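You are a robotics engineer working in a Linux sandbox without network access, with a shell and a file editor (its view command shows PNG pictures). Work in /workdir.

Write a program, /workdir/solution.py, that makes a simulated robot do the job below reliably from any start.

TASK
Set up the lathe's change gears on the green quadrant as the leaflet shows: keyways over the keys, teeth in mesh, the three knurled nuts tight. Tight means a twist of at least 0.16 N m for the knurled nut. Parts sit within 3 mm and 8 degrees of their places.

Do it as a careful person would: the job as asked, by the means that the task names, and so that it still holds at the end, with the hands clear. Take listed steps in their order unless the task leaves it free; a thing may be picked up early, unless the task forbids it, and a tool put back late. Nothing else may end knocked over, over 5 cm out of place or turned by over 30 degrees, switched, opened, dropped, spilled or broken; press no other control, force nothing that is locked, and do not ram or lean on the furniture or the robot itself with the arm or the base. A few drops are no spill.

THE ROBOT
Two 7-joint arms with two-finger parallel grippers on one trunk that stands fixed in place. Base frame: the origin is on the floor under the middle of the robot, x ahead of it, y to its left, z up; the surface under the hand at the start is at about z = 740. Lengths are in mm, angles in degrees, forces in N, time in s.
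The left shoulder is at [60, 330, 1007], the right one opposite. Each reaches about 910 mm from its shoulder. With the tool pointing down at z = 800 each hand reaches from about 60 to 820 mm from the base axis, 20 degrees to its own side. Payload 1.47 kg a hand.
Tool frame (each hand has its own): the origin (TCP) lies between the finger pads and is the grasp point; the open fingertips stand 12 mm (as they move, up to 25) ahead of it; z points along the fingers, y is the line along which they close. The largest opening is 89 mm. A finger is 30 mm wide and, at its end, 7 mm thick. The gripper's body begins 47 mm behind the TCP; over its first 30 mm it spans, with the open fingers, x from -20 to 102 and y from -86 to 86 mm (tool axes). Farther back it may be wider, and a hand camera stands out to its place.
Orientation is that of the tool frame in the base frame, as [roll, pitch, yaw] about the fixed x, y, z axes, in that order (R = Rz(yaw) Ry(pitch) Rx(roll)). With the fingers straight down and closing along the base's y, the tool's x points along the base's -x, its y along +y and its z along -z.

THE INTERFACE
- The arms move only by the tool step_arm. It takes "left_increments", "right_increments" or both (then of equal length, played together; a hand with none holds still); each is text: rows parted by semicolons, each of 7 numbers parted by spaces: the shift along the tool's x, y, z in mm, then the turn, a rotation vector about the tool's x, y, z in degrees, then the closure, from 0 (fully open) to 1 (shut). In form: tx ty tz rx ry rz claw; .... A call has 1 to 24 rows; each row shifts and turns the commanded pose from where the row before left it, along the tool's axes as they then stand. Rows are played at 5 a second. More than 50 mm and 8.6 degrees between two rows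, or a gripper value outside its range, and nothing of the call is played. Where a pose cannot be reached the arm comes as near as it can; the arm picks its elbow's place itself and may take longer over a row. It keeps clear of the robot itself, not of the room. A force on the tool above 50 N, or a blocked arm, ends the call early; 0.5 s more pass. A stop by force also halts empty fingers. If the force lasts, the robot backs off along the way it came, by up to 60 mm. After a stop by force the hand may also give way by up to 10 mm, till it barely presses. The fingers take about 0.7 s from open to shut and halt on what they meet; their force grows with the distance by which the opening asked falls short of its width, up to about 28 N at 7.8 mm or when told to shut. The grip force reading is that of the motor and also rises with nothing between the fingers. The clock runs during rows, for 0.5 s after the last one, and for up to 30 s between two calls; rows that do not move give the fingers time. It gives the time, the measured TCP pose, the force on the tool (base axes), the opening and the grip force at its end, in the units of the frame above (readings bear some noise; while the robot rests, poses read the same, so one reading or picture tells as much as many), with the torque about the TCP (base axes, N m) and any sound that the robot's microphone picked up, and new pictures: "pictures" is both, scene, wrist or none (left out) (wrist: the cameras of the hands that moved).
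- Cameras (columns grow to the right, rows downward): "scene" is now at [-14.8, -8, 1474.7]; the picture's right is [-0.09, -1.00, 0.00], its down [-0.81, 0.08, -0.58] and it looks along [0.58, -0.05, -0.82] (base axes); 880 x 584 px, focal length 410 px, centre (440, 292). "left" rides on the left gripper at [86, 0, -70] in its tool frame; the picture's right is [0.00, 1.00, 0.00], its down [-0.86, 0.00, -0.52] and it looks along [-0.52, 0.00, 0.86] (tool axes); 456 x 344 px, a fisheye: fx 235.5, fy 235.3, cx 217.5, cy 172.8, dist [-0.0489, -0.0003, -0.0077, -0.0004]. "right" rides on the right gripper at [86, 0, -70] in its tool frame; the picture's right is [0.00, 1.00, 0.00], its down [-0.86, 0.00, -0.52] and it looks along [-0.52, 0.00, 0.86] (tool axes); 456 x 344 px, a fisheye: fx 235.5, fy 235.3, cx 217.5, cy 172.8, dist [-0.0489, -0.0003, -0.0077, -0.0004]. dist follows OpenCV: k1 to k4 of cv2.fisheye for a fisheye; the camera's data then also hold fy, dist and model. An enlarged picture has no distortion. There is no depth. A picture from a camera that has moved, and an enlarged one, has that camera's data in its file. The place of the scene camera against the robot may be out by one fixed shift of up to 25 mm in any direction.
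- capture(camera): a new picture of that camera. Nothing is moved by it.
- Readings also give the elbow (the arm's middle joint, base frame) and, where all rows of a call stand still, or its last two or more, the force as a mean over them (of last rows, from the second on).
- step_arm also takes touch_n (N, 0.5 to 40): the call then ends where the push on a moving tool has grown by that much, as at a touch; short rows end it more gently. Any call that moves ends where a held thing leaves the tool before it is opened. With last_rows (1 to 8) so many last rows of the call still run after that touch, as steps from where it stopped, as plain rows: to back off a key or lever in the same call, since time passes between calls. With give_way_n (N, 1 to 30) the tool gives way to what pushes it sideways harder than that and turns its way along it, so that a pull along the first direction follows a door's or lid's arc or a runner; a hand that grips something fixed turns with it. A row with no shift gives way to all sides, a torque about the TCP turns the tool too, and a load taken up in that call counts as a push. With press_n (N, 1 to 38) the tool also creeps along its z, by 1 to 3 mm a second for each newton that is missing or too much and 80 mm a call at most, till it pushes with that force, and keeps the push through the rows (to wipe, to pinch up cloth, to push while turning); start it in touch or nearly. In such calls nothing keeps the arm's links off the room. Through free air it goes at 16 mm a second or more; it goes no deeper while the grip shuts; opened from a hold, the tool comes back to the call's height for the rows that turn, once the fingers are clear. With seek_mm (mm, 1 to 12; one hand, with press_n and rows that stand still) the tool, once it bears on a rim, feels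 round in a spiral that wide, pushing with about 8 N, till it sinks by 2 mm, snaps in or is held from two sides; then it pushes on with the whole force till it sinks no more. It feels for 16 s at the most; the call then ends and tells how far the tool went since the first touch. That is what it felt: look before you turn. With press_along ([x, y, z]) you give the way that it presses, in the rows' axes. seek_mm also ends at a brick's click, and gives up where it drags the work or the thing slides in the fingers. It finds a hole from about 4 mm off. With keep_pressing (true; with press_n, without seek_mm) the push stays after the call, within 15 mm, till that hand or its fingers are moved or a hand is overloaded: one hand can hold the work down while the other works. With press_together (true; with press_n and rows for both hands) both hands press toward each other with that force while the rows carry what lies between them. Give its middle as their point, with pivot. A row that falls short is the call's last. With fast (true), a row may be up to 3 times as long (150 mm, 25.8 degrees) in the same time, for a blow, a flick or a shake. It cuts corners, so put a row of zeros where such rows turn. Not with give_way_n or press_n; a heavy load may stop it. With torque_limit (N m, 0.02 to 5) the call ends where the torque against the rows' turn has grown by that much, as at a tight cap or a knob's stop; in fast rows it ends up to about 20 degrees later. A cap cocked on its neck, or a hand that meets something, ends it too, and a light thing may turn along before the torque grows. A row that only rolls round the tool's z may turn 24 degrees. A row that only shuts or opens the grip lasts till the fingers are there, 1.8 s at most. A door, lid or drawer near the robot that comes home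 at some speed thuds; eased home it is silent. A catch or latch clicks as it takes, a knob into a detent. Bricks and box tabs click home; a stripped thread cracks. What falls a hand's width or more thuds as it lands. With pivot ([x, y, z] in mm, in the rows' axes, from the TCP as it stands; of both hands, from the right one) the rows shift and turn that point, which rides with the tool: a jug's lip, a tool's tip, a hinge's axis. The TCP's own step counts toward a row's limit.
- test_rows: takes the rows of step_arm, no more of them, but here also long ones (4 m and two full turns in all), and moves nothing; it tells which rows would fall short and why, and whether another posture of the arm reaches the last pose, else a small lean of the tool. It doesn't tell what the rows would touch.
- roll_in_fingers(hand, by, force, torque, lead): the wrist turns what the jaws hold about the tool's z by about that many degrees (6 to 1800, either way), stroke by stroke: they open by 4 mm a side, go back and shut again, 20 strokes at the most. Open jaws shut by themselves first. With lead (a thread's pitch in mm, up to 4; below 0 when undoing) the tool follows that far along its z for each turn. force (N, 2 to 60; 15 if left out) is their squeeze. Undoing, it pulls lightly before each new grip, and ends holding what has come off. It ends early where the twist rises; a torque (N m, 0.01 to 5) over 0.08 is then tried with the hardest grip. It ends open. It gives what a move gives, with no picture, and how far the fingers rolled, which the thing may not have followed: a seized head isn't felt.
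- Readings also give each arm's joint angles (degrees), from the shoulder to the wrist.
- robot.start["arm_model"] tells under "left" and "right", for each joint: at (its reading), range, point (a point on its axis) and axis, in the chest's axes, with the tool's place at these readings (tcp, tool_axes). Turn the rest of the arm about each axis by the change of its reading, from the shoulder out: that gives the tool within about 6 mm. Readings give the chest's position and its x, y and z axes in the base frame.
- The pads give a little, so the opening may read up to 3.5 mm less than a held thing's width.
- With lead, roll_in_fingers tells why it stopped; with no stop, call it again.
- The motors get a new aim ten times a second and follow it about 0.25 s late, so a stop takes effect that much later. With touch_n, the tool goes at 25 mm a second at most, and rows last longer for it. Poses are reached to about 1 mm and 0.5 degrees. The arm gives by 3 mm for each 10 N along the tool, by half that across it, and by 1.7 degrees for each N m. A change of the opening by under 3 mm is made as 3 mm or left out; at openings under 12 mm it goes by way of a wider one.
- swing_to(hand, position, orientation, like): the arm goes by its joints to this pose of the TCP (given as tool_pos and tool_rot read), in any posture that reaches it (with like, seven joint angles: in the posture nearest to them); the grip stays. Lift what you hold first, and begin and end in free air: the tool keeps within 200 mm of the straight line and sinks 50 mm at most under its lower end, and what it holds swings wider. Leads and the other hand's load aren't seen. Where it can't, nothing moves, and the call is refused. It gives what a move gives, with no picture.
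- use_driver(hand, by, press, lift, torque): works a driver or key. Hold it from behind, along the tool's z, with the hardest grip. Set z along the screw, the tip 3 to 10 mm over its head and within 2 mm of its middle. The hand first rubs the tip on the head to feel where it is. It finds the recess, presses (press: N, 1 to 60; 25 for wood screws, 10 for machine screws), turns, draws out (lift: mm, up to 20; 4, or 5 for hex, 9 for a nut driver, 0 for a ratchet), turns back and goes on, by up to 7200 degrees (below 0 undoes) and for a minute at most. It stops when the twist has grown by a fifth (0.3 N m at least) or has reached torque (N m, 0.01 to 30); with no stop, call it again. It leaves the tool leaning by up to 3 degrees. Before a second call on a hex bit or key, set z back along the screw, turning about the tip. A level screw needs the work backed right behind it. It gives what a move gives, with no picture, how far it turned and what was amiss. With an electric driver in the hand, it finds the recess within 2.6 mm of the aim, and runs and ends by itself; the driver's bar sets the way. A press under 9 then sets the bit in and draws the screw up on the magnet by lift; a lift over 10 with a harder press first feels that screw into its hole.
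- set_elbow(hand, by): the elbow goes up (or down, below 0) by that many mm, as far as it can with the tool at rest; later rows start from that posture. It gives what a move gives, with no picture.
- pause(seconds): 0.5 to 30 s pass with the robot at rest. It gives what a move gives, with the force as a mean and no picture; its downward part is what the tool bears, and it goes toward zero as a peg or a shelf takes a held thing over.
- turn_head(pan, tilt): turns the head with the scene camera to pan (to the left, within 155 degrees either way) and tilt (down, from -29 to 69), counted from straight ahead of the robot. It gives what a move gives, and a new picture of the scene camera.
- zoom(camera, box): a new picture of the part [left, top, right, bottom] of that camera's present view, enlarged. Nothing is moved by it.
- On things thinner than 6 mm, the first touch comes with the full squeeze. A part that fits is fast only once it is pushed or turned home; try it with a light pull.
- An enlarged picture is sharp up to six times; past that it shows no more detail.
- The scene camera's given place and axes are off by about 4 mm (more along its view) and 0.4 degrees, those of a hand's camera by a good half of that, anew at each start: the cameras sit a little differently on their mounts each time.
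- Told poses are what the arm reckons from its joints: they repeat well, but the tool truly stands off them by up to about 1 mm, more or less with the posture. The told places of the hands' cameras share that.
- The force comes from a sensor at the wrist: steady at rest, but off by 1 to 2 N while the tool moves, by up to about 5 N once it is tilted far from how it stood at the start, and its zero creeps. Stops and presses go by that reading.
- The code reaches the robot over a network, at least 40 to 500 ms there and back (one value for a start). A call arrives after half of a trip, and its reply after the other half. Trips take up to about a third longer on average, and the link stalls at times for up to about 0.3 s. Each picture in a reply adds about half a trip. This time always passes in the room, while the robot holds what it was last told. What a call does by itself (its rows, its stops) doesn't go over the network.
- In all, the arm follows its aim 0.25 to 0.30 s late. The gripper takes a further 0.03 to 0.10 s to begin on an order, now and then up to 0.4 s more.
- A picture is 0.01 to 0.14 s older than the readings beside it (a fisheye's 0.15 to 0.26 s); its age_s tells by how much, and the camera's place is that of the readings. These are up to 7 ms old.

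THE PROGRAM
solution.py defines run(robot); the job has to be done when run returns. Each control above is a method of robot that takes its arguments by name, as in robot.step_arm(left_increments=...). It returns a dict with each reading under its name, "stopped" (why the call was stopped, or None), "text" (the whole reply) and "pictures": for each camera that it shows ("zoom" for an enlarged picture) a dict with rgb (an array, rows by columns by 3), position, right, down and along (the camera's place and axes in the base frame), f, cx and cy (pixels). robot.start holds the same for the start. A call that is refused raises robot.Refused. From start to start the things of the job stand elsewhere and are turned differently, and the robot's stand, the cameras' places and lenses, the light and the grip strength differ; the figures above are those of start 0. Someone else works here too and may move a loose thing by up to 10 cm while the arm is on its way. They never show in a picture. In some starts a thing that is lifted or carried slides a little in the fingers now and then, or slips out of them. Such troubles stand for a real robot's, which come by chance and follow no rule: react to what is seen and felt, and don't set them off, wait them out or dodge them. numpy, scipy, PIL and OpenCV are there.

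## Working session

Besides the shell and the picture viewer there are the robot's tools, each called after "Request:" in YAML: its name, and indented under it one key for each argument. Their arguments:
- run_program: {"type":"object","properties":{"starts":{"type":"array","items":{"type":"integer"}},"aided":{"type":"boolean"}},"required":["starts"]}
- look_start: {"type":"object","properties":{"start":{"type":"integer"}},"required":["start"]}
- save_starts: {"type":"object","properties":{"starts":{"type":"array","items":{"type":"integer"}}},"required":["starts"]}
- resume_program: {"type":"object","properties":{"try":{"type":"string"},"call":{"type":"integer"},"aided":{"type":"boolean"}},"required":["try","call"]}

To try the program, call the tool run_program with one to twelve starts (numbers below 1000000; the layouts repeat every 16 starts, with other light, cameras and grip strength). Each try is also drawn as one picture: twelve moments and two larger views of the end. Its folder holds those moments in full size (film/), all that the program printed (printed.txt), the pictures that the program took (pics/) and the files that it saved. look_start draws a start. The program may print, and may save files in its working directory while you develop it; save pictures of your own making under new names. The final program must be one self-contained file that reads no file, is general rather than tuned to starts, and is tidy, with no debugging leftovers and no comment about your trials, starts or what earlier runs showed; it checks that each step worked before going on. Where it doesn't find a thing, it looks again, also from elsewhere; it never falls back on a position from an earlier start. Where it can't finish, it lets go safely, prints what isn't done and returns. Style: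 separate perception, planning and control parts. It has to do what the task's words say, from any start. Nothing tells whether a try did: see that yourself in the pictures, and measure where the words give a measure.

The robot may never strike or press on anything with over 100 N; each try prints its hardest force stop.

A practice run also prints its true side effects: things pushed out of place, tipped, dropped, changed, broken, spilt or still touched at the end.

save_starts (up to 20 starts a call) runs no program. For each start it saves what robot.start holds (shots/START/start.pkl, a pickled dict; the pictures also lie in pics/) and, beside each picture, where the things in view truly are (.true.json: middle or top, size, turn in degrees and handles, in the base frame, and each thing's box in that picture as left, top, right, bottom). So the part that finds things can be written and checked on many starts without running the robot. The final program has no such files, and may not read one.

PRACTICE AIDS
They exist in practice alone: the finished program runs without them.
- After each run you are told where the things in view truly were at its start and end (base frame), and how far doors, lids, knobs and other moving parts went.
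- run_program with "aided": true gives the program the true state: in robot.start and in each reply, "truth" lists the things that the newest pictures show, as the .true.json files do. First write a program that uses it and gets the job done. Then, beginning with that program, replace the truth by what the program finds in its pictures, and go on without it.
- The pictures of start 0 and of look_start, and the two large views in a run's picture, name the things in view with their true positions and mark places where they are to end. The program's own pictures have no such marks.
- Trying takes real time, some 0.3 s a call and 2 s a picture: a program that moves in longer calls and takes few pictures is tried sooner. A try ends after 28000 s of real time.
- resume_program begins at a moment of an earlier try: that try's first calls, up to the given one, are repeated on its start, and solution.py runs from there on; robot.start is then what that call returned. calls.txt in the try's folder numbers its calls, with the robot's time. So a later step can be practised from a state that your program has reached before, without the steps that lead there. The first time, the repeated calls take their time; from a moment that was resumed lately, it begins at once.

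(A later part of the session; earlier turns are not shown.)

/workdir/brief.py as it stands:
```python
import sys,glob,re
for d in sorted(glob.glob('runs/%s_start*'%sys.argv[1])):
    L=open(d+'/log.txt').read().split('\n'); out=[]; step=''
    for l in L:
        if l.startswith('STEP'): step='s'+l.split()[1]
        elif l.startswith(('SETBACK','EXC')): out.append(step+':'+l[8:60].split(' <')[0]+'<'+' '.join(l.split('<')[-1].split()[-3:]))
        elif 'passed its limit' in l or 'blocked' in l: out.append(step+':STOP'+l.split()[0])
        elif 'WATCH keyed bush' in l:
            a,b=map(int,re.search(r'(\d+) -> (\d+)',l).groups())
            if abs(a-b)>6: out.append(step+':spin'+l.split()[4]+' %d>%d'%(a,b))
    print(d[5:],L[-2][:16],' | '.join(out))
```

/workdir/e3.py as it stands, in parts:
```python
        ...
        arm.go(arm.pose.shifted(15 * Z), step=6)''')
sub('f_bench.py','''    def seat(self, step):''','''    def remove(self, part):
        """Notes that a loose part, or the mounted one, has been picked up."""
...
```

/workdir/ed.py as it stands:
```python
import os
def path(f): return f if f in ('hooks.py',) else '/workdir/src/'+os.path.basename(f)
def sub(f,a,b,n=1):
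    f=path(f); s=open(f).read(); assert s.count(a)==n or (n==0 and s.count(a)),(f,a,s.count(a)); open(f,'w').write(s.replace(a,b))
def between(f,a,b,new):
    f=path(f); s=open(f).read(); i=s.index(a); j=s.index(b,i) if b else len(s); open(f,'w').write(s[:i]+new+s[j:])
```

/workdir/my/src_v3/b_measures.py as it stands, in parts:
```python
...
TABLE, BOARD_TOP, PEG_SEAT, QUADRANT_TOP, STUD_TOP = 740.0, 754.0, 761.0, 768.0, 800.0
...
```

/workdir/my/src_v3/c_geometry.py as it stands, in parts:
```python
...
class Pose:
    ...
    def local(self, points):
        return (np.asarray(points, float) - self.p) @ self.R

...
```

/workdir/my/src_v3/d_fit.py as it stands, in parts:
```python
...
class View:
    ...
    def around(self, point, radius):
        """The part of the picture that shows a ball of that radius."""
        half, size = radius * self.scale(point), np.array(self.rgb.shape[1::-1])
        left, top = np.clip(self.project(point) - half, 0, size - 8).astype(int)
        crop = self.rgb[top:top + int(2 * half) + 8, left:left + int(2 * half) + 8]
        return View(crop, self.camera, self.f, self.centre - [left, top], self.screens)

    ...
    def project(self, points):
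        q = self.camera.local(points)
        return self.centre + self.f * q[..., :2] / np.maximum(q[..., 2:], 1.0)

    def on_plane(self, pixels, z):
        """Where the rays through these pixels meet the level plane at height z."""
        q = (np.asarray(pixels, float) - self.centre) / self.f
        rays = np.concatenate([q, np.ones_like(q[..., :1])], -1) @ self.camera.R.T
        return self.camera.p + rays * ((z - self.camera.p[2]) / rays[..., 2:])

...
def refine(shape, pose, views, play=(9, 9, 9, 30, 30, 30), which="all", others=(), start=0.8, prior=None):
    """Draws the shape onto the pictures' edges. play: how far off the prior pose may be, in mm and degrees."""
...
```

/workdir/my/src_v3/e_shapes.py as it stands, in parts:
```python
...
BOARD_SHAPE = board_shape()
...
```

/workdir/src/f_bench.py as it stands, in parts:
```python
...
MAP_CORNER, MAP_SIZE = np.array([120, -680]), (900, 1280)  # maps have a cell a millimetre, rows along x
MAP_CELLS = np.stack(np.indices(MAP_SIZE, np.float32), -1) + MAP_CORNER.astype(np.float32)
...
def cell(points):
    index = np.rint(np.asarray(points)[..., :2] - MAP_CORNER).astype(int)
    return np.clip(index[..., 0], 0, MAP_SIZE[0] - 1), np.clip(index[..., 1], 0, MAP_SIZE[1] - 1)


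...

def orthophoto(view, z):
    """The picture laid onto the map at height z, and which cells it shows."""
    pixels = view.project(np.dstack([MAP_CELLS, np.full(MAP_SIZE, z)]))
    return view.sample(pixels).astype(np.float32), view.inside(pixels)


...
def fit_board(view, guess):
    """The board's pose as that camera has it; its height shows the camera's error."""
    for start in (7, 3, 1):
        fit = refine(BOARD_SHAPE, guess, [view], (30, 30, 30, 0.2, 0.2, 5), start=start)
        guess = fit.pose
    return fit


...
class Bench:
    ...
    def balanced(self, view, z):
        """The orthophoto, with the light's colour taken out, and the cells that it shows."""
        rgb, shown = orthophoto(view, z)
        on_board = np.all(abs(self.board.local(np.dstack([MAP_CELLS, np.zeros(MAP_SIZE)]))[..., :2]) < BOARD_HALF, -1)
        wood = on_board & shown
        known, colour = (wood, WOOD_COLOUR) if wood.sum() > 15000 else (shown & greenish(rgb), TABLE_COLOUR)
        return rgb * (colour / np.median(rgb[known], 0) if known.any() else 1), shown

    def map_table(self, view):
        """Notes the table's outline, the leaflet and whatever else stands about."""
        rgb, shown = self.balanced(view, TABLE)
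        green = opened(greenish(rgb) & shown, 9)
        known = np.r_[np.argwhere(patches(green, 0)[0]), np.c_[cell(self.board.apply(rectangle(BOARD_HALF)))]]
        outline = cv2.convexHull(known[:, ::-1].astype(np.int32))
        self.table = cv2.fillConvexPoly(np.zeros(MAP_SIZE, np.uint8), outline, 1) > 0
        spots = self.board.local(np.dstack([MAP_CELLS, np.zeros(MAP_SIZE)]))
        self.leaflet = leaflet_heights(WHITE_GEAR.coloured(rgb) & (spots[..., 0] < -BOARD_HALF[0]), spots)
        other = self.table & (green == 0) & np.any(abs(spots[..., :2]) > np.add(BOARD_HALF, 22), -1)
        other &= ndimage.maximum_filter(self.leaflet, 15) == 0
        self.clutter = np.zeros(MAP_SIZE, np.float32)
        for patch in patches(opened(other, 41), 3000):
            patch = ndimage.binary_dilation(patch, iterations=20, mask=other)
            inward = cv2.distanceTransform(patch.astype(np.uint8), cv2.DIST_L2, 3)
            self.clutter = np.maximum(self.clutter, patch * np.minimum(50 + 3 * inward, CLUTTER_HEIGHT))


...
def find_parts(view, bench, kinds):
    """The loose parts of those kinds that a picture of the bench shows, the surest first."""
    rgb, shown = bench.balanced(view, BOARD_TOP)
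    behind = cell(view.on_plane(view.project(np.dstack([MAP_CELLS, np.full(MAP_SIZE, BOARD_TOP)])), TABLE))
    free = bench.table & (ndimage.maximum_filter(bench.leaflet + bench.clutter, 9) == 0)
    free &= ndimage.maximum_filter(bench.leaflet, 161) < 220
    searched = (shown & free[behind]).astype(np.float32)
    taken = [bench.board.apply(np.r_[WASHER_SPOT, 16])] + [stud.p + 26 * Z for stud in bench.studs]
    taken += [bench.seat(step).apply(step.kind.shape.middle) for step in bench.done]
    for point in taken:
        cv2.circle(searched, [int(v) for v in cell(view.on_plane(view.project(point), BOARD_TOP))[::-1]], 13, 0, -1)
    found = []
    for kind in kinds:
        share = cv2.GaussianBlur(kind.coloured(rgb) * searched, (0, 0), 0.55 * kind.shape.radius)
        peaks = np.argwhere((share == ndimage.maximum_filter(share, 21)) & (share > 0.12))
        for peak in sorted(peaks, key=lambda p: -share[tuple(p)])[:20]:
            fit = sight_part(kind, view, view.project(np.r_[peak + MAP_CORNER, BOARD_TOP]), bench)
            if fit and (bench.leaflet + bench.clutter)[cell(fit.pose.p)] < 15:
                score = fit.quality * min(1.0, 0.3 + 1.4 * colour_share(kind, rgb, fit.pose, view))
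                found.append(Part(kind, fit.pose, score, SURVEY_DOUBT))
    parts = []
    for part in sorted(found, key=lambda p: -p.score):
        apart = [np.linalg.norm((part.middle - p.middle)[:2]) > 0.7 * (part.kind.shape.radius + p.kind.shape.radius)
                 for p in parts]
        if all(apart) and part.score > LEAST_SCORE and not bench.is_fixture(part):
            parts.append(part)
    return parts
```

Request:
run_program:
  starts: [48,50,51,52,53,55,56,57,60,61,62,63]
  aided: true

```text
start 48: the program ran to its end; ended at 2085 s after 784 calls; force stops 0; side effects: none; picture: runs/029_start48/film.png
truly, at the start (base frame, mm): keyed bush middle [438.0, 228.0, 752.0], turned 135.0 degrees; keyed bush middle [452.0, 145.0, 752.0], turned -102.0 degrees; keyed bush middle [432.0, -101.0, 752.0], turned 70.0 degrees; small steel gear middle [610.0, -145.0, 766.0], turned -90.0 degrees; large iron gear middle [605.0, 185.0, 766.0], turned -90.0 degrees; white nylon gear middle [610.0, 95.0, 766.0], turned -90.0 degrees; blue nylon gear middle [605.0, -225.0, 766.0], turned -90.0 degrees; spacer collar middle [627.0, 15.0, 766.0], turned -90.0 degrees; spacer collar middle [627.0, -55.0, 766.0], turned -90.0 degrees; knurled nut middle [474.0, -218.0, 761.0], turned -35.0 degrees; knurled nut middle [633.0, -98.0, 761.0], turned 9.0 degrees; knurled nut middle [554.0, -288.0, 747.0], turned -103.0 degrees; gear quadrant middle [540.0, -20.0, 777.0], turned -90.0 degrees; change gears kit board middle [565.0, -20.0, 752.0], turned -90.0 degrees; orange t-shirt middle [534.0, -422.0, 777.0], its own corners (two of the hem, then the upper outer ends) [[463.0, -421.0, 741.0], [533.0, -408.0, 742.0], [586.0, -511.0,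 741.0], [485.0, -347.0, 742.0]], the middle of its top edge [623.0, -433.0, 745.0], 18% lying open; gear train leaflet middle [792.0, -15.0, 873.0], turned -93.0 degrees
truly, at the end (base frame, mm): keyed bush middle [539.0, -65.0, 780.0], turned -85.0 degrees; keyed bush middle [539.0, 23.0, 780.0], turned -90.0 degrees; keyed bush middle [539.0, -21.0, 780.0], turned -90.0 degrees; small steel gear middle [539.0, 23.0, 776.0], turned -90.0 degrees; large iron gear middle [539.0, -21.0, 776.0], turned -89.0 degrees; white nylon gear middle [539.0, -21.0, 786.0], turned -89.0 degrees; blue nylon gear middle [539.0, -65.0, 786.0], turned -83.0 degrees; spacer collar middle [539.0, 23.0, 786.0], turned -90.0 degrees; spacer collar middle [539.0, -65.0, 776.0], turned -84.0 degrees; knurled nut middle [539.0, -21.0, 800.0], turned -125.0 degrees; knurled nut middle [539.0, 23.0, 800.0], turned 164.0 degrees; knurled nut middle [539.0, -65.0, 800.0], turned -11.0 degrees; orange t-shirt middle [534.0, -422.0, 777.0], its own corners (two of the hem, then the upper outer ends) [[463.0, -421.0, 741.0], [533.0, -408.0, 742.0], [586.0, -511.0, 741.0], [485.0, -347.0, 742.0]], the middle of its top edge [623.0, -433.0, 745.0], 18% lying open
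knurled nut on stud 2: the fingers didn't get hold of the part

start 50: the program ran to its end; ended at 1805 s after 723 calls; force stops 0; side effects: none; picture: runs/029_start50/film.png
truly, at the start (base frame, mm): keyed bush middle [742.0, 119.0, 750.0], turned 76.0 degrees; keyed bush middle [519.0, -11.0, 766.0], turned 151.0 degrees; keyed bush middle [470.0, -208.0, 752.0], turned -20.0 degrees; small steel gear middle [660.0, -145.0, 766.0], turned -90.0 degrees; large iron gear middle [655.0, 185.0, 766.0], turned -90.0 degrees; white nylon gear middle [660.0, 95.0, 766.0], turned -90.0 degrees; blue nylon gear middle [655.0, -225.0, 766.0], turned -90.0 degrees; spacer collar middle [677.0, 15.0, 766.0], turned -90.0 degrees; spacer collar middle [677.0, -55.0, 766.0], turned -90.0 degrees; knurled nut middle [485.0, 52.0, 747.0], turned 132.0 degrees; knurled nut middle [461.0, -50.0, 747.0], turned -83.0 degrees; knurled nut middle [489.0, -255.0, 747.0], turned 92.0 degrees; orange t-shirt middle [584.0, -422.0, 777.0], its own corners (two of the hem, then the upper outer ends) [[512.0, -421.0, 741.0], [583.0, -408.0, 742.0], [636.0, -511.0, 741.0], [535.0, -348.0, 742.0]], the middle of its top edge [673.0, -433.0, 745.0], 18% lying open; gear quadrant middle [590.0, -20.0, 777.0], turned -90.0 degrees; change gears kit board middle [615.0, -20.0, 752.0], turned -90.0 degrees
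truly, at the end (base frame, mm): keyed bush middle [590.0, -21.0, 780.0], turned -90.0 degrees; keyed bush middle [590.0, 22.0, 780.0], turned -90.0 degrees; keyed bush middle [589.0, -65.0, 780.0], turned -82.0 degrees; small steel gear middle [590.0, 23.0, 776.0], turned -88.0 degrees; large iron gear middle [590.0, -21.0, 776.0], turned -90.0 degrees; white nylon gear middle [590.0, -21.0, 786.0], turned -90.0 degrees; blue nylon gear middle [590.0, -65.0, 786.0], turned -83.0 degrees; spacer collar middle [589.0, 22.0, 786.0], turned -88.0 degrees; spacer collar middle [589.0, -65.0, 776.0], turned -82.0 degrees; knurled nut middle [590.0, 23.0, 800.0], turned -130.0 degrees; knurled nut middle [590.0, -21.0, 800.0], turned 44.0 degrees; knurled nut middle [590.0, -65.0, 800.0], turned 10.0 degrees; orange t-shirt middle [584.0, -422.0, 777.0], its own corners (two of the hem, then the upper outer ends) [[512.0, -421.0, 741.0], [583.0, -408.0, 742.0], [636.0, -511.0, 741.0], [535.0, -348.0, 742.0]], the middle of its top edge [673.0, -433.0, 745.0], 18% lying open

start 51: the program ran to its end; ended at 1975 s after 809 calls; force stops 0; side effects: none; picture: runs/029_start51/film.png
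truly, at the start (base frame, mm): keyed bush middle [538.0, 57.0, 766.0], turned 72.0 degrees; keyed bush middle [497.0, 210.0, 752.0], turned 49.0 degrees; keyed bush middle [529.0, -45.0, 766.0], turned 41.0 degrees; small steel gear middle [660.0, -145.0, 766.0], turned -90.0 degrees; large iron gear middle [655.0, 185.0, 766.0], turned -90.0 degrees; white nylon gear middle [660.0, 95.0, 766.0], turned -90.0 degrees; blue nylon gear middle [655.0, -225.0, 766.0], turned -90.0 degrees; spacer collar middle [677.0, 15.0, 766.0], turned -90.0 degrees; spacer collar middle [677.0, -55.0, 766.0], turned -90.0 degrees; knurled nut middle [730.0, -104.0, 752.0], turned 92.0 degrees; knurled nut middle [603.0, -221.0, 761.0], turned 95.0 degrees; knurled nut middle [471.0, -194.0, 747.0], turned -22.0 degrees; orange t-shirt middle [584.0, -422.0, 777.0], its own corners (two of the hem, then the upper outer ends) [[512.0, -421.0, 741.0], [583.0, -408.0, 742.0], [636.0, -511.0, 741.0], [535.0, -348.0, 742.0]], the middle of its top edge [673.0, -433.0, 745.0], 18% lying open; gear quadrant middle [590.0, -20.0, 777.0], turned -90.0 degrees; change gears kit board middle [615.0, -20.0, 752.0], turned -90.0 degrees
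truly, at the end (base frame, mm): keyed bush middle [590.0, 24.0, 780.0], turned -88.0 degrees; keyed bush middle [590.0, -64.0, 780.0], turned -82.0 degrees; keyed bush middle [590.0, -20.0, 780.0], turned -92.0 degrees; small steel gear middle [591.0, 24.0, 776.0], turned -88.0 degrees; large iron gear middle [590.0, -20.0, 776.0], turned -91.0 degrees; white nylon gear middle [590.0, -20.0, 786.0], turned -91.0 degrees; blue nylon gear middle [590.0, -64.0, 786.0], turned -83.0 degrees; spacer collar middle [590.0, 23.0, 786.0], turned -89.0 degrees; spacer collar middle [590.0, -64.0, 776.0], turned -83.0 degrees; knurled nut middle [590.0, 24.0, 800.0], turned -83.0 degrees; knurled nut middle [590.0, -20.0, 800.0], turned -76.0 degrees; knurled nut middle [590.0, -64.0, 800.0], turned 104.0 degrees; orange t-shirt middle [584.0, -422.0, 777.0], its own corners (two of the hem, then the upper outer ends) [[512.0, -421.0, 741.0], [583.0, -408.0, 742.0], [636.0, -511.0, 741.0], [535.0, -348.0, 742.0]], the middle of its top edge [673.0, -433.0, 745.0], 18% lying open
knurled nut on stud 1: the part slipped out of the fingers
knurled nut on stud 1: the part slipped out of the fingers

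start 52: the program ran to its end; ended at 1896 s after 758 calls; force stops 1, the hardest at 50 N; side effects: none; picture: runs/029_start52/film.png
truly, at the start (base frame, mm): keyed bush middle [497.0, -44.0, 752.0], turned -102.0 degrees; keyed bush middle [543.0, 185.0, 766.0], turned -132.0 degrees; keyed bush middle [487.0, -187.0, 752.0], turned 77.0 degrees; small steel gear middle [660.0, -145.0, 766.0], turned -90.0 degrees; large iron gear middle [655.0, 185.0, 766.0], turned -90.0 degrees; white nylon gear middle [660.0, 95.0, 766.0], turned -90.0 degrees; blue nylon gear middle [655.0, -225.0, 766.0], turned -90.0 degrees; spacer collar middle [677.0, 15.0, 766.0], turned -90.0 degrees; spacer collar middle [677.0, -55.0, 766.0], turned -90.0 degrees; knurled nut middle [493.0, -293.0, 747.0], turned -67.0 degrees; knurled nut middle [574.0, -259.0, 761.0], turned -117.0 degrees; knurled nut middle [475.0, -237.0, 747.0], turned 45.0 degrees; orange t-shirt middle [584.0, -422.0, 777.0], its own corners (two of the hem, then the upper outer ends) [[513.0, -421.0, 741.0], [583.0, -408.0, 742.0], [636.0, -511.0, 741.0], [535.0, -347.0, 742.0]], the middle of its top edge [673.0, -433.0, 745.0], 18% lying open; gear quadrant middle [590.0, -20.0, 777.0], turned -90.0 degrees
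truly, at the end (base frame, mm): keyed bush middle [590.0, 24.0, 780.0], turned -89.0 degrees; keyed bush middle [589.0, -64.0, 780.0], turned -83.0 degrees; keyed bush middle [590.0, -19.0, 780.0], turned -93.0 degrees; small steel gear middle [590.0, 24.0, 776.0], turned -88.0 degrees; large iron gear middle [590.0, -20.0, 776.0], turned -93.0 degrees; white nylon gear middle [590.0, -19.0, 786.0], turned -90.0 degrees; blue nylon gear middle [589.0, -63.0, 786.0], turned -84.0 degrees; spacer collar middle [590.0, 24.0, 786.0], turned -90.0 degrees; spacer collar middle [590.0, -64.0, 776.0], turned -83.0 degrees; knurled nut middle [590.0, -64.0, 800.0], turned 67.0 degrees; knurled nut middle [590.0, 24.0, 800.0], turned -157.0 degrees; knurled nut middle [590.0, -20.0, 800.0], turned -120.0 degrees; orange t-shirt middle [584.0, -422.0, 777.0], its own corners (two of the hem, then the upper outer ends) [[513.0, -421.0, 741.0], [583.0, -408.0, 742.0], [636.0, -511.0, 741.0], [535.0, -347.0, 742.0]], the middle of its top edge [673.0, -433.0, 745.0], 18% lying open
knurled nut on stud 3: the part isn't where it was seen

start 53: the program ran to its end; ended at 1716 s after 666 calls; force stops 0; side effects: none; picture: runs/029_start53/film.png
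truly, at the start (base frame, mm): keyed bush middle [712.0, 129.0, 766.0], turned 51.0 degrees; keyed bush middle [499.0, -97.0, 752.0], turned 7.0 degrees; keyed bush middle [482.0, -34.0, 752.0], turned 101.0 degrees; small steel gear middle [660.0, -145.0, 766.0], turned -90.0 degrees; large iron gear middle [655.0, 185.0, 766.0], turned -90.0 degrees; white nylon gear middle [660.0, 95.0, 766.0], turned -90.0 degrees; blue nylon gear middle [655.0, -225.0, 766.0], turned -90.0 degrees; spacer collar middle [677.0, 15.0, 766.0], turned -90.0 degrees; spacer collar middle [677.0, -55.0, 766.0], turned -90.0 degrees; knurled nut middle [516.0, 14.0, 761.0], turned 90.0 degrees; knurled nut middle [466.0, -143.0, 747.0], turned 93.0 degrees; knurled nut middle [706.0, -163.0, 761.0], turned 104.0 degrees; gear quadrant middle [590.0, -20.0, 777.0], turned -90.0 degrees; orange t-shirt middle [584.0, -422.0, 777.0], its own corners (two of the hem, then the upper outer ends) [[513.0, -421.0, 741.0], [583.0, -408.0, 742.0], [636.0, -511.0, 741.0], [535.0, -347.0, 742.0]], the middle of its top edge [673.0, -433.0, 745.0], 18% lying open; change gears kit board middle [615.0, -20.0, 752.0], turned -90.0 degrees
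truly, at the end (base frame, mm): keyed bush middle [590.0, -64.0, 780.0], turned -80.0 degrees; keyed bush middle [590.0, -20.0, 780.0], turned -89.0 degrees; keyed bush middle [590.0, 24.0, 780.0], turned -90.0 degrees; small steel gear middle [590.0, 24.0, 776.0], turned -89.0 degrees; large iron gear middle [590.0, -20.0, 776.0], turned -90.0 degrees; white nylon gear middle [590.0, -20.0, 786.0], turned -91.0 degrees; blue nylon gear middle [590.0, -64.0, 786.0], turned -82.0 degrees; spacer collar middle [590.0, 24.0, 786.0], turned -89.0 degrees; knurled nut middle [590.0, 24.0, 800.0], turned -53.0 degrees; knurled nut middle [590.0, -20.0, 800.0], turned -52.0 degrees; knurled nut middle [590.0, -64.0, 800.0], turned -53.0 degrees; orange t-shirt middle [584.0, -422.0, 777.0], its own corners (two of the hem, then the upper outer ends) [[513.0, -421.0, 741.0], [583.0, -408.0, 742.0], [636.0, -511.0, 741.0], [535.0, -347.0, 742.0]], the middle of its top edge [673.0, -433.0, 745.0], 18% lying open

start 55: the program ran to its end; ended at 1922 s after 753 calls; force stops 0; side effects: none; picture: runs/029_start55/film.png
truly, at the start (base frame, mm): keyed bush middle [414.0, 181.0, 752.0], turned 104.0 degrees; keyed bush middle [415.0, -82.0, 752.0], turned 18.0 degrees; keyed bush middle [697.0, 139.0, 749.0], turned 118.0 degrees; small steel gear middle [610.0, -145.0, 766.0], turned -90.0 degrees; large iron gear middle [605.0, 185.0, 766.0], turned -90.0 degrees; white nylon gear middle [610.0, 95.0, 766.0], turned -90.0 degrees; blue nylon gear middle [605.0, -225.0, 766.0], turned -90.0 degrees; spacer collar middle [627.0, 15.0, 766.0], turned -90.0 degrees; spacer collar middle [627.0, -55.0, 766.0], turned -90.0 degrees; knurled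 nut middle [452.0, -30.0, 750.0], turned 59.0 degrees; knurled nut middle [436.0, 32.0, 747.0], turned -125.0 degrees; knurled nut middle [436.0, -279.0, 747.0], turned -80.0 degrees; gear quadrant middle [540.0, -20.0, 777.0], turned -90.0 degrees; orange t-shirt middle [534.0, -422.0, 777.0], its own corners (two of the hem, then the upper outer ends) [[463.0, -421.0, 741.0], [533.0, -408.0, 742.0], [586.0, -511.0, 741.0], [485.0, -347.0, 742.0]], the middle of its top edge [623.0, -433.0, 745.0], 18% lying open; change gears kit board middle [565.0, -20.0, 752.0], turned -90.0 degrees; gear train leaflet middle [812.0, 0.0, 873.0], turned -90.0 degrees
truly, at the end (base frame, mm): keyed bush middle [539.0, -64.0, 780.0], turned -82.0 degrees; keyed bush middle [540.0, 24.0, 780.0], turned -91.0 degrees; keyed bush middle [539.0, -20.0, 780.0], turned -90.0 degrees; small steel gear middle [539.0, 24.0, 776.0], turned -90.0 degrees; large iron gear middle [540.0, -20.0, 776.0], turned -90.0 degrees; white nylon gear middle [539.0, -20.0, 786.0], turned -89.0 degrees; blue nylon gear middle [539.0, -64.0, 786.0], turned -82.0 degrees; spacer collar middle [539.0, 24.0, 786.0], turned -91.0 degrees; spacer collar middle [540.0, -64.0, 776.0], turned -82.0 degrees; knurled nut middle [540.0, 23.0, 800.0], turned -67.0 degrees; knurled nut middle [540.0, -20.0, 800.0], turned 150.0 degrees; knurled nut middle [540.0, -64.0, 800.0], turned 165.0 degrees; orange t-shirt middle [534.0, -422.0, 777.0], its own corners (two of the hem, then the upper outer ends) [[463.0, -421.0, 741.0], [533.0, -408.0, 742.0], [586.0, -511.0, 741.0], [485.0, -347.0, 742.0]], the middle of its top edge [623.0, -433.0, 745.0], 18% lying open
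keyed bush on stud 2: the fingers didn't get hold of the part

start 56: the program ran to its end; ended at 1915 s after 776 calls; force stops 0; side effects: none; picture: runs/029_start56/film.png
truly, at the start (base frame, mm): keyed bush middle [484.0, -171.0, 749.0], turned 97.0 degrees; keyed bush middle [469.0, -229.0, 752.0], turned 104.0 degrees; keyed bush middle [710.0, 61.0, 766.0], turned -178.0 degrees; small steel gear middle [660.0, -245.0, 766.0], turned -90.0 degrees; large iron gear middle [655.0, 85.0, 766.0], turned -90.0 degrees; white nylon gear middle [660.0, -5.0, 766.0], turned -90.0 degrees; blue nylon gear middle [655.0, -325.0, 766.0], turned -90.0 degrees; spacer collar middle [677.0, -85.0, 766.0], turned -90.0 degrees; spacer collar middle [677.0, -155.0, 766.0], turned -90.0 degrees; knurled nut middle [540.0, -306.0, 761.0], turned 132.0 degrees; knurled nut middle [706.0, -211.0, 761.0], turned 8.0 degrees; knurled nut middle [485.0, -375.0, 747.0], turned -136.0 degrees; orange t-shirt middle [584.0, -522.0, 777.0], its own corners (two of the hem, then the upper outer ends) [[513.0, -521.0, 741.0], [583.0, -508.0, 742.0], [636.0, -611.0, 741.0], [535.0, -447.0, 742.0]], the middle of its top edge [673.0, -533.0, 745.0], 18% lying open; gear quadrant middle [590.0, -120.0, 777.0], turned -90.0 degrees; change gears kit board middle [615.0, -120.0, 752.0], turned -90.0 degrees
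truly, at the end (base frame, mm): keyed bush middle [590.0, -77.0, 780.0], turned -90.0 degrees; keyed bush middle [590.0, -120.0, 780.0], turned -89.0 degrees; keyed bush middle [590.0, -164.0, 780.0], turned -82.0 degrees; small steel gear middle [590.0, -77.0, 776.0], turned -89.0 degrees; large iron gear middle [590.0, -120.0, 776.0], turned -89.0 degrees; white nylon gear middle [590.0, -120.0, 786.0], turned -88.0 degrees; blue nylon gear middle [590.0, -164.0, 786.0], turned -83.0 degrees; spacer collar middle [590.0, -76.0, 786.0], turned -89.0 degrees; spacer collar middle [590.0, -164.0, 776.0], turned -82.0 degrees; knurled nut middle [590.0, -120.0, 800.0], turned -31.0 degrees; knurled nut middle [590.0, -77.0, 800.0], turned -129.0 degrees; knurled nut middle [590.0, -164.0, 800.0], turned 78.0 degrees; orange t-shirt middle [584.0, -522.0, 777.0], its own corners (two of the hem, then the upper outer ends) [[513.0, -521.0, 741.0], [583.0, -508.0, 742.0], [636.0, -611.0, 741.0], [535.0, -447.0, 742.0]], the middle of its top edge [673.0, -533.0, 745.0], 18% lying open; gear quadrant middle [590.0, -120.0, 777.0], turned -90.0 degrees; change gears kit board middle [615.0, -120.0, 752.0], turned -90.0 degrees

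start 57: the program ran to its end; ended at 1837 s after 733 calls; force stops 0; side effects: none; picture: runs/029_start57/film.png
truly, at the start (base frame, mm): keyed bush middle [516.0, -40.0, 766.0], turned -151.0 degrees; keyed bush middle [489.0, 83.0, 749.0], turned -82.0 degrees; keyed bush middle [749.0, -252.0, 750.0], turned 80.0 degrees; small steel gear middle [660.0, -245.0, 766.0], turned -90.0 degrees; large iron gear middle [655.0, 85.0, 766.0], turned -90.0 degrees; white nylon gear middle [660.0, -5.0, 766.0], turned -90.0 degrees; blue nylon gear middle [655.0, -325.0, 766.0], turned -90.0 degrees; spacer collar middle [677.0, -85.0, 766.0], turned -90.0 degrees; spacer collar middle [677.0, -155.0, 766.0], turned -90.0 degrees; knurled nut middle [484.0, -357.0, 747.0], turned -130.0 degrees; knurled nut middle [566.0, -260.0, 761.0], turned 14.0 degrees; knurled nut middle [755.0, -348.0, 747.0], turned 62.0 degrees; orange t-shirt middle [584.0, -522.0, 777.0], its own corners (two of the hem, then the upper outer ends) [[512.0, -521.0, 741.0], [583.0, -508.0, 742.0], [636.0, -611.0, 741.0], [535.0, -448.0, 742.0]], the middle of its top edge [673.0, -533.0, 745.0], 18% lying open; gear quadrant middle [590.0, -120.0, 777.0], turned -90.0 degrees; change gears kit board middle [615.0, -120.0, 752.0], turned -90.0 degrees
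truly, at the end (base frame, mm): keyed bush middle [590.0, -76.0, 780.0], turned -89.0 degrees; keyed bush middle [590.0, -164.0, 780.0], turned -85.0 degrees; keyed bush middle [590.0, -120.0, 780.0], turned -90.0 degrees; small steel gear middle [590.0, -76.0, 776.0], turned -89.0 degrees; large iron gear middle [590.0, -120.0, 776.0], turned -90.0 degrees; white nylon gear middle [590.0, -120.0, 786.0], turned -89.0 degrees; blue nylon gear middle [590.0, -164.0, 786.0], turned -85.0 degrees; spacer collar middle [589.0, -76.0, 786.0], turned -88.0 degrees; spacer collar middle [590.0, -164.0, 776.0], turned -86.0 degrees; knurled nut middle [590.0, -120.0, 800.0], turned 135.0 degrees; knurled nut middle [590.0, -76.0, 800.0], turned -174.0 degrees; knurled nut middle [590.0, -164.0, 800.0], turned 94.0 degrees; orange t-shirt middle [584.0, -522.0, 777.0], its own corners (two of the hem, then the upper outer ends) [[512.0, -521.0, 741.0], [583.0, -508.0, 742.0], [636.0, -611.0, 741.0], [535.0, -448.0, 742.0]], the middle of its top edge [673.0, -533.0, 745.0], 18% lying open; gear quadrant middle [590.0, -120.0, 777.0], turned -90.0 degrees; change gears kit board middle [615.0, -120.0, 752.0], turned -90.0 degrees

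start 60: the program ran to its end; ended at 2037 s after 811 calls; force stops 0; side effects: none; picture: runs/029_start60/film.png
truly, at the start (base frame, mm): keyed bush middle [545.0, -48.0, 752.0], turned 161.0 degrees; keyed bush middle [571.0, 71.0, 766.0], turned 16.0 degrees; keyed bush middle [586.0, 21.0, 766.0], turned 78.0 degrees; small steel gear middle [710.0, -195.0, 766.0], turned -90.0 degrees; large iron gear middle [705.0, 135.0, 766.0], turned -90.0 degrees; white nylon gear middle [710.0, 45.0, 766.0], turned -90.0 degrees; blue nylon gear middle [705.0, -275.0, 766.0], turned -90.0 degrees; spacer collar middle [727.0, -35.0, 766.0], turned -90.0 degrees; spacer collar middle [727.0, -105.0, 766.0], turned -90.0 degrees; knurled nut middle [552.0, -249.0, 747.0], turned 161.0 degrees; knurled nut middle [787.0, -158.0, 752.0], turned 95.0 degrees; knurled nut middle [549.0, -332.0, 747.0], turned -136.0 degrees; gear quadrant middle [640.0, -70.0, 777.0], turned -90.0 degrees; change gears kit board middle [665.0, -70.0, 752.0], turned -90.0 degrees; orange t-shirt middle [634.0, -472.0, 777.0], its own corners (two of the hem, then the upper outer ends) [[562.0, -471.0, 741.0], [633.0, -458.0, 742.0], [686.0, -561.0, 741.0], [585.0, -398.0, 742.0]], the middle of its top edge [723.0, -483.0, 745.0], 18% lying open
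truly, at the end (base frame, mm): keyed bush middle [640.0, -71.0, 780.0], turned -90.0 degrees; keyed bush middle [640.0, -115.0, 780.0], turned -83.0 degrees; keyed bush middle [639.0, -27.0, 780.0], turned -91.0 degrees; small steel gear middle [640.0, -27.0, 776.0], turned -89.0 degrees; large iron gear middle [640.0, -71.0, 776.0], turned -90.0 degrees; white nylon gear middle [639.0, -71.0, 786.0], turned -89.0 degrees; blue nylon gear middle [640.0, -115.0, 786.0], turned -84.0 degrees; spacer collar middle [639.0, -27.0, 786.0], turned -92.0 degrees; spacer collar middle [639.0, -115.0, 776.0], turned -82.0 degrees; knurled nut middle [640.0, -71.0, 800.0], turned 69.0 degrees; knurled nut middle [640.0, -27.0, 800.0], turned 26.0 degrees; knurled nut middle [640.0, -115.0, 800.0], turned -16.0 degrees; orange t-shirt middle [634.0, -472.0, 777.0], its own corners (two of the hem, then the upper outer ends) [[562.0, -471.0, 741.0], [633.0, -458.0, 742.0], [686.0, -561.0, 741.0], [585.0, -398.0, 742.0]], the middle of its top edge [723.0, -483.0, 745.0], 18% lying open
knurled nut on stud 3: the fingers didn't get hold of the part

start 61: the program ran to its end; ended at 2181 s after 786 calls; force stops 0; side effects: none; picture: runs/029_start61/film.png
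truly, at the start (base frame, mm): keyed bush middle [523.0, 220.0, 752.0], turned -110.0 degrees; keyed bush middle [528.0, 128.0, 752.0], turned -11.0 degrees; keyed bush middle [542.0, 30.0, 749.0], turned -100.0 degrees; small steel gear middle [710.0, -145.0, 766.0], turned -90.0 degrees; large iron gear middle [705.0, 185.0, 766.0], turned -90.0 degrees; white nylon gear middle [710.0, 95.0, 766.0], turned -90.0 degrees; blue nylon gear middle [705.0, -225.0, 766.0], turned -90.0 degrees; spacer collar middle [727.0, 15.0, 766.0], turned -90.0 degrees; spacer collar middle [727.0, -55.0, 766.0], turned -90.0 degrees; knurled nut middle [529.0, -181.0, 747.0], turned 123.0 degrees; knurled nut middle [779.0, -104.0, 752.0], turned 100.0 degrees; knurled nut middle [579.0, -301.0, 747.0], turned 174.0 degrees; gear quadrant middle [640.0, -20.0, 777.0], turned -90.0 degrees; change gears kit board middle [665.0, -20.0, 752.0], turned -90.0 degrees; orange t-shirt middle [634.0, -422.0, 777.0], its own corners (two of the hem, then the upper outer ends) [[562.0, -421.0, 741.0], [633.0, -408.0, 742.0], [686.0, -511.0, 741.0], [585.0, -348.0, 742.0]], the middle of its top edge [723.0, -433.0, 745.0], 18% lying open
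truly, at the end (base frame, mm): keyed bush middle [640.0, -64.0, 780.0], turned -82.0 degrees; keyed bush middle [640.0, -20.0, 780.0], turned -90.0 degrees; keyed bush middle [640.0, 23.0, 780.0], turned -89.0 degrees; small steel gear middle [640.0, 23.0, 776.0], turned -88.0 degrees; large iron gear middle [641.0, -20.0, 776.0], turned -90.0 degrees; white nylon gear middle [640.0, -20.0, 786.0], turned -90.0 degrees; blue nylon gear middle [640.0, -64.0, 786.0], turned -84.0 degrees; spacer collar middle [640.0, 23.0, 786.0], turned -87.0 degrees; spacer collar middle [640.0, -64.0, 776.0], turned -81.0 degrees; knurled nut middle [640.0, -20.0, 800.0], turned 9.0 degrees; knurled nut middle [640.0, 23.0, 800.0], turned -27.0 degrees; knurled nut middle [640.0, -64.0, 800.0], turned 48.0 degrees; orange t-shirt middle [634.0, -422.0, 777.0], its own corners (two of the hem, then the upper outer ends) [[562.0, -421.0, 741.0], [633.0, -408.0, 742.0], [686.0, -511.0, 741.0], [585.0, -348.0, 742.0]], the middle of its top edge [723.0, -433.0, 745.0], 18% lying open

start 62: the program did not end by itself; ended at 64 s after 31 calls; force stops 0; side effects: none; picture: runs/029_start62/film.png
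truly, at the start (base frame, mm): keyed bush middle [541.0, 80.0, 766.0], turned -56.0 degrees; keyed bush middle [709.0, -7.0, 766.0], turned 149.0 degrees; keyed bush middle [526.0, 8.0, 766.0], turned 104.0 degrees; small steel gear middle [660.0, -245.0, 766.0], turned -90.0 degrees; large iron gear middle [655.0, 85.0, 766.0], turned -90.0 degrees; white nylon gear middle [660.0, -5.0, 766.0], turned -90.0 degrees; blue nylon gear middle [655.0, -325.0, 766.0], turned -90.0 degrees; spacer collar middle [677.0, -85.0, 766.0], turned -90.0 degrees; spacer collar middle [677.0, -155.0, 766.0], turned -90.0 degrees; knurled nut middle [501.0, -129.0, 752.0], turned 91.0 degrees; knurled nut middle [484.0, -399.0, 747.0], turned 75.0 degrees; knurled nut middle [729.0, -269.0, 753.0], turned 83.0 degrees; gear quadrant middle [590.0, -120.0, 777.0], turned -90.0 degrees; change gears kit board middle [615.0, -120.0, 752.0], turned -90.0 degrees; orange t-shirt middle [584.0, -522.0, 777.0], its own corners (two of the hem, then the upper outer ends) [[512.0, -521.0, 741.0], [583.0, -508.0, 742.0], [636.0, -611.0, 741.0], [535.0, -448.0, 742.0]], the middle of its top edge [673.0, -533.0, 745.0], 18% lying open
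truly, at the end (base frame, mm): keyed bush middle [541.0, 80.0, 766.0], turned -56.0 degrees; keyed bush middle [709.0, -7.0, 766.0], turned 149.0 degrees; keyed bush middle [526.0, 8.0, 766.0], turned 104.0 degrees; small steel gear middle [660.0, -245.0, 766.0], turned -90.0 degrees; large iron gear middle [655.0, 85.0, 766.0], turned -90.0 degrees; white nylon gear middle [660.0, -5.0, 766.0], turned -90.0 degrees; blue nylon gear middle [655.0, -325.0, 766.0], turned -90.0 degrees; spacer collar middle [677.0, -85.0, 766.0], turned -90.0 degrees; spacer collar middle [677.0, -155.0, 766.0], turned -90.0 degrees; knurled nut middle [501.0, -129.0, 752.0], turned 91.0 degrees; knurled nut middle [484.0, -399.0, 747.0], turned 75.0 degrees; knurled nut middle [729.0, -269.0, 753.0], turned 83.0 degrees; orange t-shirt middle [584.0, -522.0, 777.0], its own corners (two of the hem, then the upper outer ends) [[512.0, -521.0, 741.0], [583.0, -508.0, 742.0], [636.0, -611.0, 741.0], [535.0, -448.0, 742.0]], the middle of its top edge [673.0, -533.0, 745.0], 18% lying open; gear quadrant middle [590.0, -120.0, 777.0], turned -90.0 degrees; change gears kit board middle [615.0, -120.0, 752.0], turned -90.0 degrees

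start 63: the program ran to its end; ended at 2273 s after 811 calls; force stops 0; side effects: none; picture: runs/029_start63/film.png
truly, at the start (base frame, mm): keyed bush middle [483.0, 40.0, 752.0], turned -26.0 degrees; keyed bush middle [685.0, -99.0, 766.0], turned -100.0 degrees; keyed bush middle [745.0, 121.0, 749.0], turned 82.0 degrees; small steel gear middle [660.0, -145.0, 766.0], turned -90.0 degrees; large iron gear middle [655.0, 185.0, 766.0], turned -90.0 degrees; white nylon gear middle [660.0, 95.0, 766.0], turned -90.0 degrees; blue nylon gear middle [655.0, -225.0, 766.0], turned -90.0 degrees; spacer collar middle [677.0, 15.0, 766.0], turned -90.0 degrees; spacer collar middle [677.0, -55.0, 766.0], turned -90.0 degrees; knurled nut middle [530.0, -65.0, 761.0], turned -60.0 degrees; knurled nut middle [702.0, -318.0, 747.0], turned 130.0 degrees; knurled nut middle [519.0, -248.0, 761.0], turned -111.0 degrees; orange t-shirt middle [584.0, -422.0, 777.0], its own corners (two of the hem, then the upper outer ends) [[512.0, -421.0, 741.0], [583.0, -408.0, 742.0], [636.0, -511.0, 741.0], [535.0, -348.0, 742.0]], the middle of its top edge [673.0, -433.0, 745.0], 18% lying open; gear quadrant middle [590.0, -20.0, 777.0], turned -90.0 degrees; change gears kit board middle [615.0, -20.0, 752.0], turned -90.0 degrees
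truly, at the end (base frame, mm): keyed bush middle [590.0, 23.0, 780.0], turned -91.0 degrees; keyed bush middle [590.0, -20.0, 780.0], turned -90.0 degrees; keyed bush middle [590.0, -64.0, 780.0], turned -85.0 degrees; small steel gear middle [590.0, 23.0, 776.0], turned -91.0 degrees; large iron gear middle [590.0, -20.0, 776.0], turned -89.0 degrees; white nylon gear middle [590.0, -20.0, 786.0], turned -87.0 degrees; blue nylon gear middle [590.0, -64.0, 786.0], turned -83.0 degrees; spacer collar middle [590.0, 23.0, 786.0], turned -91.0 degrees; spacer collar middle [590.0, -64.0, 776.0], turned -85.0 degrees; knurled nut middle [590.0, 23.0, 800.0], turned 166.0 degrees; knurled nut middle [590.0, -64.0, 800.0], turned 8.0 degrees; knurled nut middle [590.0, -20.0, 800.0], turned 134.0 degrees; orange t-shirt middle [584.0, -422.0, 777.0], its own corners (two of the hem, then the upper outer ends) [[512.0, -421.0, 741.0], [583.0, -408.0, 742.0], [636.0, -511.0, 741.0], [535.0, -348.0, 742.0]], the middle of its top edge [673.0, -433.0, 745.0], 18% lying open
```

```bash
cd /workdir; python3 brief.py 029 | cut -c1-300; ls runs/029_start62 | head -20; echo; cat runs/029_start62/printed.txt | tail; tail -6 runs/029_start62/log.txt | cut -c1-250; tail -4 runs/029_start62/calls.txt | cut -c1-200; free -m; nproc; dmesg 2>/dev/null | tail -5; cat /sys/fs/cgroup/memory.max /sys/fs/cgroup/memory.peak /sys/fs/cgroup/memory.events 2>/dev/null; df -h /workdir | tail -1
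```

```text
029_start48 END real 4330s s10:the fingers didn't get hold of the part<bring pick_up take
029_start50 END real 4142s 
029_start51 END real 4201s s9:the part slipped out of the fingers<move play call | s9:the part slipped out of the fingers<move play call
029_start52 END real 4264s s3:STOP#200 | s11:the part isn't where it was seen<do bring examine
029_start53 END real 3758s 
029_start55 END real 4166s s1:the fingers didn't get hold of the part<bring pick_up take
029_start56 END real 4283s 
029_start57 END real 3869s s6:spin3 188>181
029_start60 END real 4392s s11:the fingers didn't get hold of the part<bring pick_up take
029_start61 END real 4308s s4:spin3 193>186
029_start62     #30 62 l sw  
029_start63 END real 4552s 
calls.txt
f001_mark.jpg
f001_mark.pkl
f002_mark.jpg
f002_mark.pkl
f003_mark.jpg
f003_mark.pkl
f004_mark.jpg
f004_mark.pkl
f005_mark.jpg
f005_mark.pkl
film
film.png
log.txt
pics
printed.txt
solution.py

  landmark 0.1s f004_mark [653.2  82.7 766.7] h6.8 t0.3 q0.57
    #26 55 l sw [653.4  93.  841.1] h270.1 t0.1 e0.4 dq2 w 88.8 
  landmark 0.1s f005_mark [656.4  85.4 766.2] h6.8 t0.4 q0.52
  camera [ 1.6 -3.8  4.5] [ 0.5 -0.   2. ] gear [654.8  83.8 761. ] h6.5 t0.0 miss 0.45  TRUE d[-0.2 -1.2  0. ] h180 t0
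    #29 60 l sw [516.1 263.6 976. ] h282.3 t0.2 e0.3 dq1 w 88.8 
    #30 62 l sw [ 430.1  370.3 1060.2] h289.9 t0.3 e0.4 dq3 w 88.8 
28 57.2 s zoom
29 60.1 s swing_to
30 62.0 s swing_to
31 63.3 s pause
               total        used        free      shared  buff/cache   available
Mem:            3984         372        3631          13         209        3612
Swap:              0           0           0
2
/dev/vda        252G  6.6G   75G   9% /
```

```bash
cd /workdir && cat > e4.py <<'EOF'
from ed import *
sub('f_bench.py','''    for start in (7, 3, 1):
        fit = refine(BOARD_SHAPE, guess, [view], (30''','''    near = view.around(guess.p, 380)
    for start in (7, 3, 1):
        fit = refine(BOARD_SHAPE, guess, [near], (30''')
sub('f_bench.py','''def orthophoto(view, z):
    """The picture laid onto the map at height z, and which cells it shows."""
    pixels = view.project(np.dstack([MAP_CELLS, np.full(MAP_SIZE, z)]))
''','''def over_map(measure, z):
    """Measures the middle of each cell at height z; in strips, to spare memory."""
    strips = (np.dstack([cells, np.full(cells.shape[:2], z)]) for cells in np.array_split(MAP_CELLS, 18))
    return np.concatenate([measure(points).astype(np.float32) for points in strips])


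def orthophoto(view, z):
    """The picture laid onto the map at height z, and which cells it shows."""
    pixels = over_map(view.project, z)
''')
sub('f_bench.py','abs(self.board.local(np.dstack([MAP_CELLS, np.zeros(MAP_SIZE)]))[..., :2])','abs(over_map(self.board.local, BOARD_TOP)[..., :2])')
sub('f_bench.py','spots = self.board.local(np.dstack([MAP_CELLS, np.zeros(MAP_SIZE)]))','spots = over_map(self.board.local, BOARD_TOP)')
sub('f_bench.py','return rgb * (colour / np.median(rgb[known], 0) if known.any() else 1), shown','return rgb * np.float32(colour / np.median(rgb[known], 0) if known.any() else 1), shown')
sub('f_bench.py','behind = cell(view.on_plane(view.project(np.dstack([MAP_CELLS, np.full(MAP_SIZE, BOARD_TOP)])), TABLE))','behind = cell(over_map(lambda points: view.on_plane(view.project(points), TABLE), BOARD_TOP))')
EOF
python3 e4.py && python3 t28.py
```

```text
import rss 103 peak 111 py now/peak 0 0 0.6s
find_board rss 122 peak 144 py now/peak 7 35 1.2s
stitch rss 181 peak 211 py now/peak 39 107 1.6s
fit_board rss 194 peak 211 py now/peak 39 90 1.8s
map rss 220 peak 219 py now/peak 43 107 2.0s
parts rss 246 peak 246 py now/peak 43 115 15.0s
[('kn', 475.7, -237.7, np.float64(0.65)), ('ke', 497.0, -44.3, np.float64(0.63)), ('ke', 487.4, -187.6, np.float64(0.63)), ('co', 677.7, -55.0, np.float64(0.6)), ('kn', 493.9, -293.7, np.float64(0.6)), ('kn', 574.8, -259.7, np.float64(0.59)), ('co', 677.5, 15.2, np.float64(0.59)), ('ke', 542.6, 185.2, np.float64(0.53)), ('16', 660.8, -145.1, np.float64(0.46)), ('20', 660.2, 95.4, np.float64(0.44)), ('24', 656.0, -225.3, np.float64(0.38)), ('27', 654.9, 185.5, np.float64(0.38)), ('kn', 341.8, -479.2, np.float64(0.31))] 2.1624494e+07 4.047673e+06 630927
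```

```bash
cd /workdir && for s in 48 55 60; do echo "== $s"; grep -B9 -m1 "get hold" runs/029_start$s/log.txt | grep -v " sw " | sed -E "s/ el -?[0-9]+ j7 -?[0-9]+//" | cut -c1-190 | tail -7; done; echo == 34;  grep -B11 -m1 "get hold" runs/025_start34/log.txt | grep -v " sw " | sed -E "s/ el -?[0-9]+ j7 -?[0-9]+//" | cut -c1-190 | tail -8
```

```text
== 48
  plan_mount 0.1s ('[ 473.4 -218.4  781.5] h140.0 t0.0', array([ 0. ,  0. , 20.8]), 4.5, 4)
    #602 1446 r 1r [ 522.1 -263.7  841.8] h200.0 t0.1 F [0.4, -0.3, -0.3] Mz -0.03 w 33.7   
    #606 1459 r 9r{'touch_n': 5.0} [ 474.4 -218.7  781.4] h139.9 t0.1 F [0.6, 0.0, 0.0] Mz -0.02 w 33.7   
    #607 1461 r 1r [ 474.4 -218.6  781.5] h139.9 t0.1 F [0.5, 0.1, 0.1] Mz -0.03 w 0.0   
    #608 1463 r 1r [ 474.4 -218.6  781.5] h139.9 t0.1 F [0.5, 0.0, 0.0] Mz -0.02 w 34.0   
    #609 1465 r 5r [ 473.5 -219.3  811.4] h139.9 t0.1 F [0.3, -0.3, -0.4] Mz -0.03 w 34.0   
SETBACK the fingers didn't get hold of the part < g do do bring pick_up take
== 55
STEP 1 keyed bush on stud 2 call 79
  inspect 3.3s keyed bush [697.3 139.1 749.5] f015_insp [684.8 139.1 751. ] h255.2 t97.3 q0.57 TRUE d[-0.3  0.1  0.5] h28 t98
  plan_shift 0.5s ('[701.4 139.1 773.3] h359.9 t24.0', array([-14. ,   0. ,  19.8]), 16.0, 3.5, 2, '[372.1 100.9 773.6] h299.9 t24.0', 'tilt 97')
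    #86 207 l 1r [702.2 201.  827.9] h160.2 t12.0 F [0.4, 0.2, 0.2] Mz -0.02 w 22.0   
    #89 216 l 11r{'touch_n': 5.0} [702.  137.7 778.2] h359.9 t24.0 F [0.3, -0.1, 0.3] Mz 0.0 w 22.0   stopped in row 11 (left hand): the force on the tool changed by as much as was asked; th
    #90 218 l 5r [701.9 138.3 813.5] h359.9 t24.0 F [0.3, 0.0, 0.1] Mz 0.0 w 22.0   
SETBACK the fingers didn't get hold of the part < g do do bring pick_up take
== 60
  plan_mount 0.2s ('[ 545.1 -332.6  767.6] h0.0 t0.0', array([ 4. ,  0. , 20.8]), 4.5, 4)
    #709 1726 r 1r [ 512.4 -388.6  827.3] h120.1 t0.1 F [-0.5, -1.0, -0.1] Mz -0.02 w 33.5   
    #713 1735 r 11r{'touch_n': 5.0} [ 545.  -332.3  767. ] h359.9 t0.1 F [-0.7, -1.0, -0.3] Mz -0.01 w 33.5   
    #714 1736 r 1r [ 545.  -332.3  767. ] h359.9 t0.1 F [-0.9, -1.0, 0.0] Mz -0.01 w 0.0   
    #715 1738 r 1r [ 545.  -332.3  767. ] h359.9 t0.1 F [-0.8, -1.0, -0.1] Mz -0.01 w 34.0   
    #716 1740 r 6r [ 545.  -332.8  811.6] h359.9 t0.1 F [-0.8, -0.9, -0.1] Mz -0.02 w 34.0   
SETBACK the fingers didn't get hold of the part < g do do bring pick_up take
== 34
STEP 1 keyed bush on stud 2 call 81
  inspect 2.4s keyed bush [742.8 119.  749.6] f015_insp [730.6 118.7 751.2] h120.2 t97.7 q0.55 TRUE d[ 0.5  0.5 -0.4] h346 t99
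  plan_shift 0.5s ('[740.5 119.4 771.4] h183.8 t0.0', array([-2. ,  0. , 21.8]), 22.0, 4.5, 4, '[418.8 106.7 771.5] h123.8 t0.0', 'tilt 98')
    #88 189 l 1r [747.5 180.5 827.8] h160.0 t12.1 F [0.4, 0.2, -0.1] Mz 0.0 w 31.3   
    #92 202 l 11r{'touch_n': 5.0} [740.8 119.  774.9] h183.9 t0.2 F [0.4, -0.7, -0.2] Mz 0.0 w 31.3   stopped in row 11 (left hand): the force on the tool changed by as much as was asked; th
    #93 204 l 1r [740.9 119.1 775.2] h183.9 t0.1 F [0.6, -0.7, -0.3] Mz 0.0 w 31.3   
    #94 206 l 6r [741.2 119.1 812.2] h183.9 t0.1 F [0.8, -0.2, -0.1] Mz 0.0 w 31.3   
SETBACK the fingers didn't get hold of the part < g do do bring pick_up take
```

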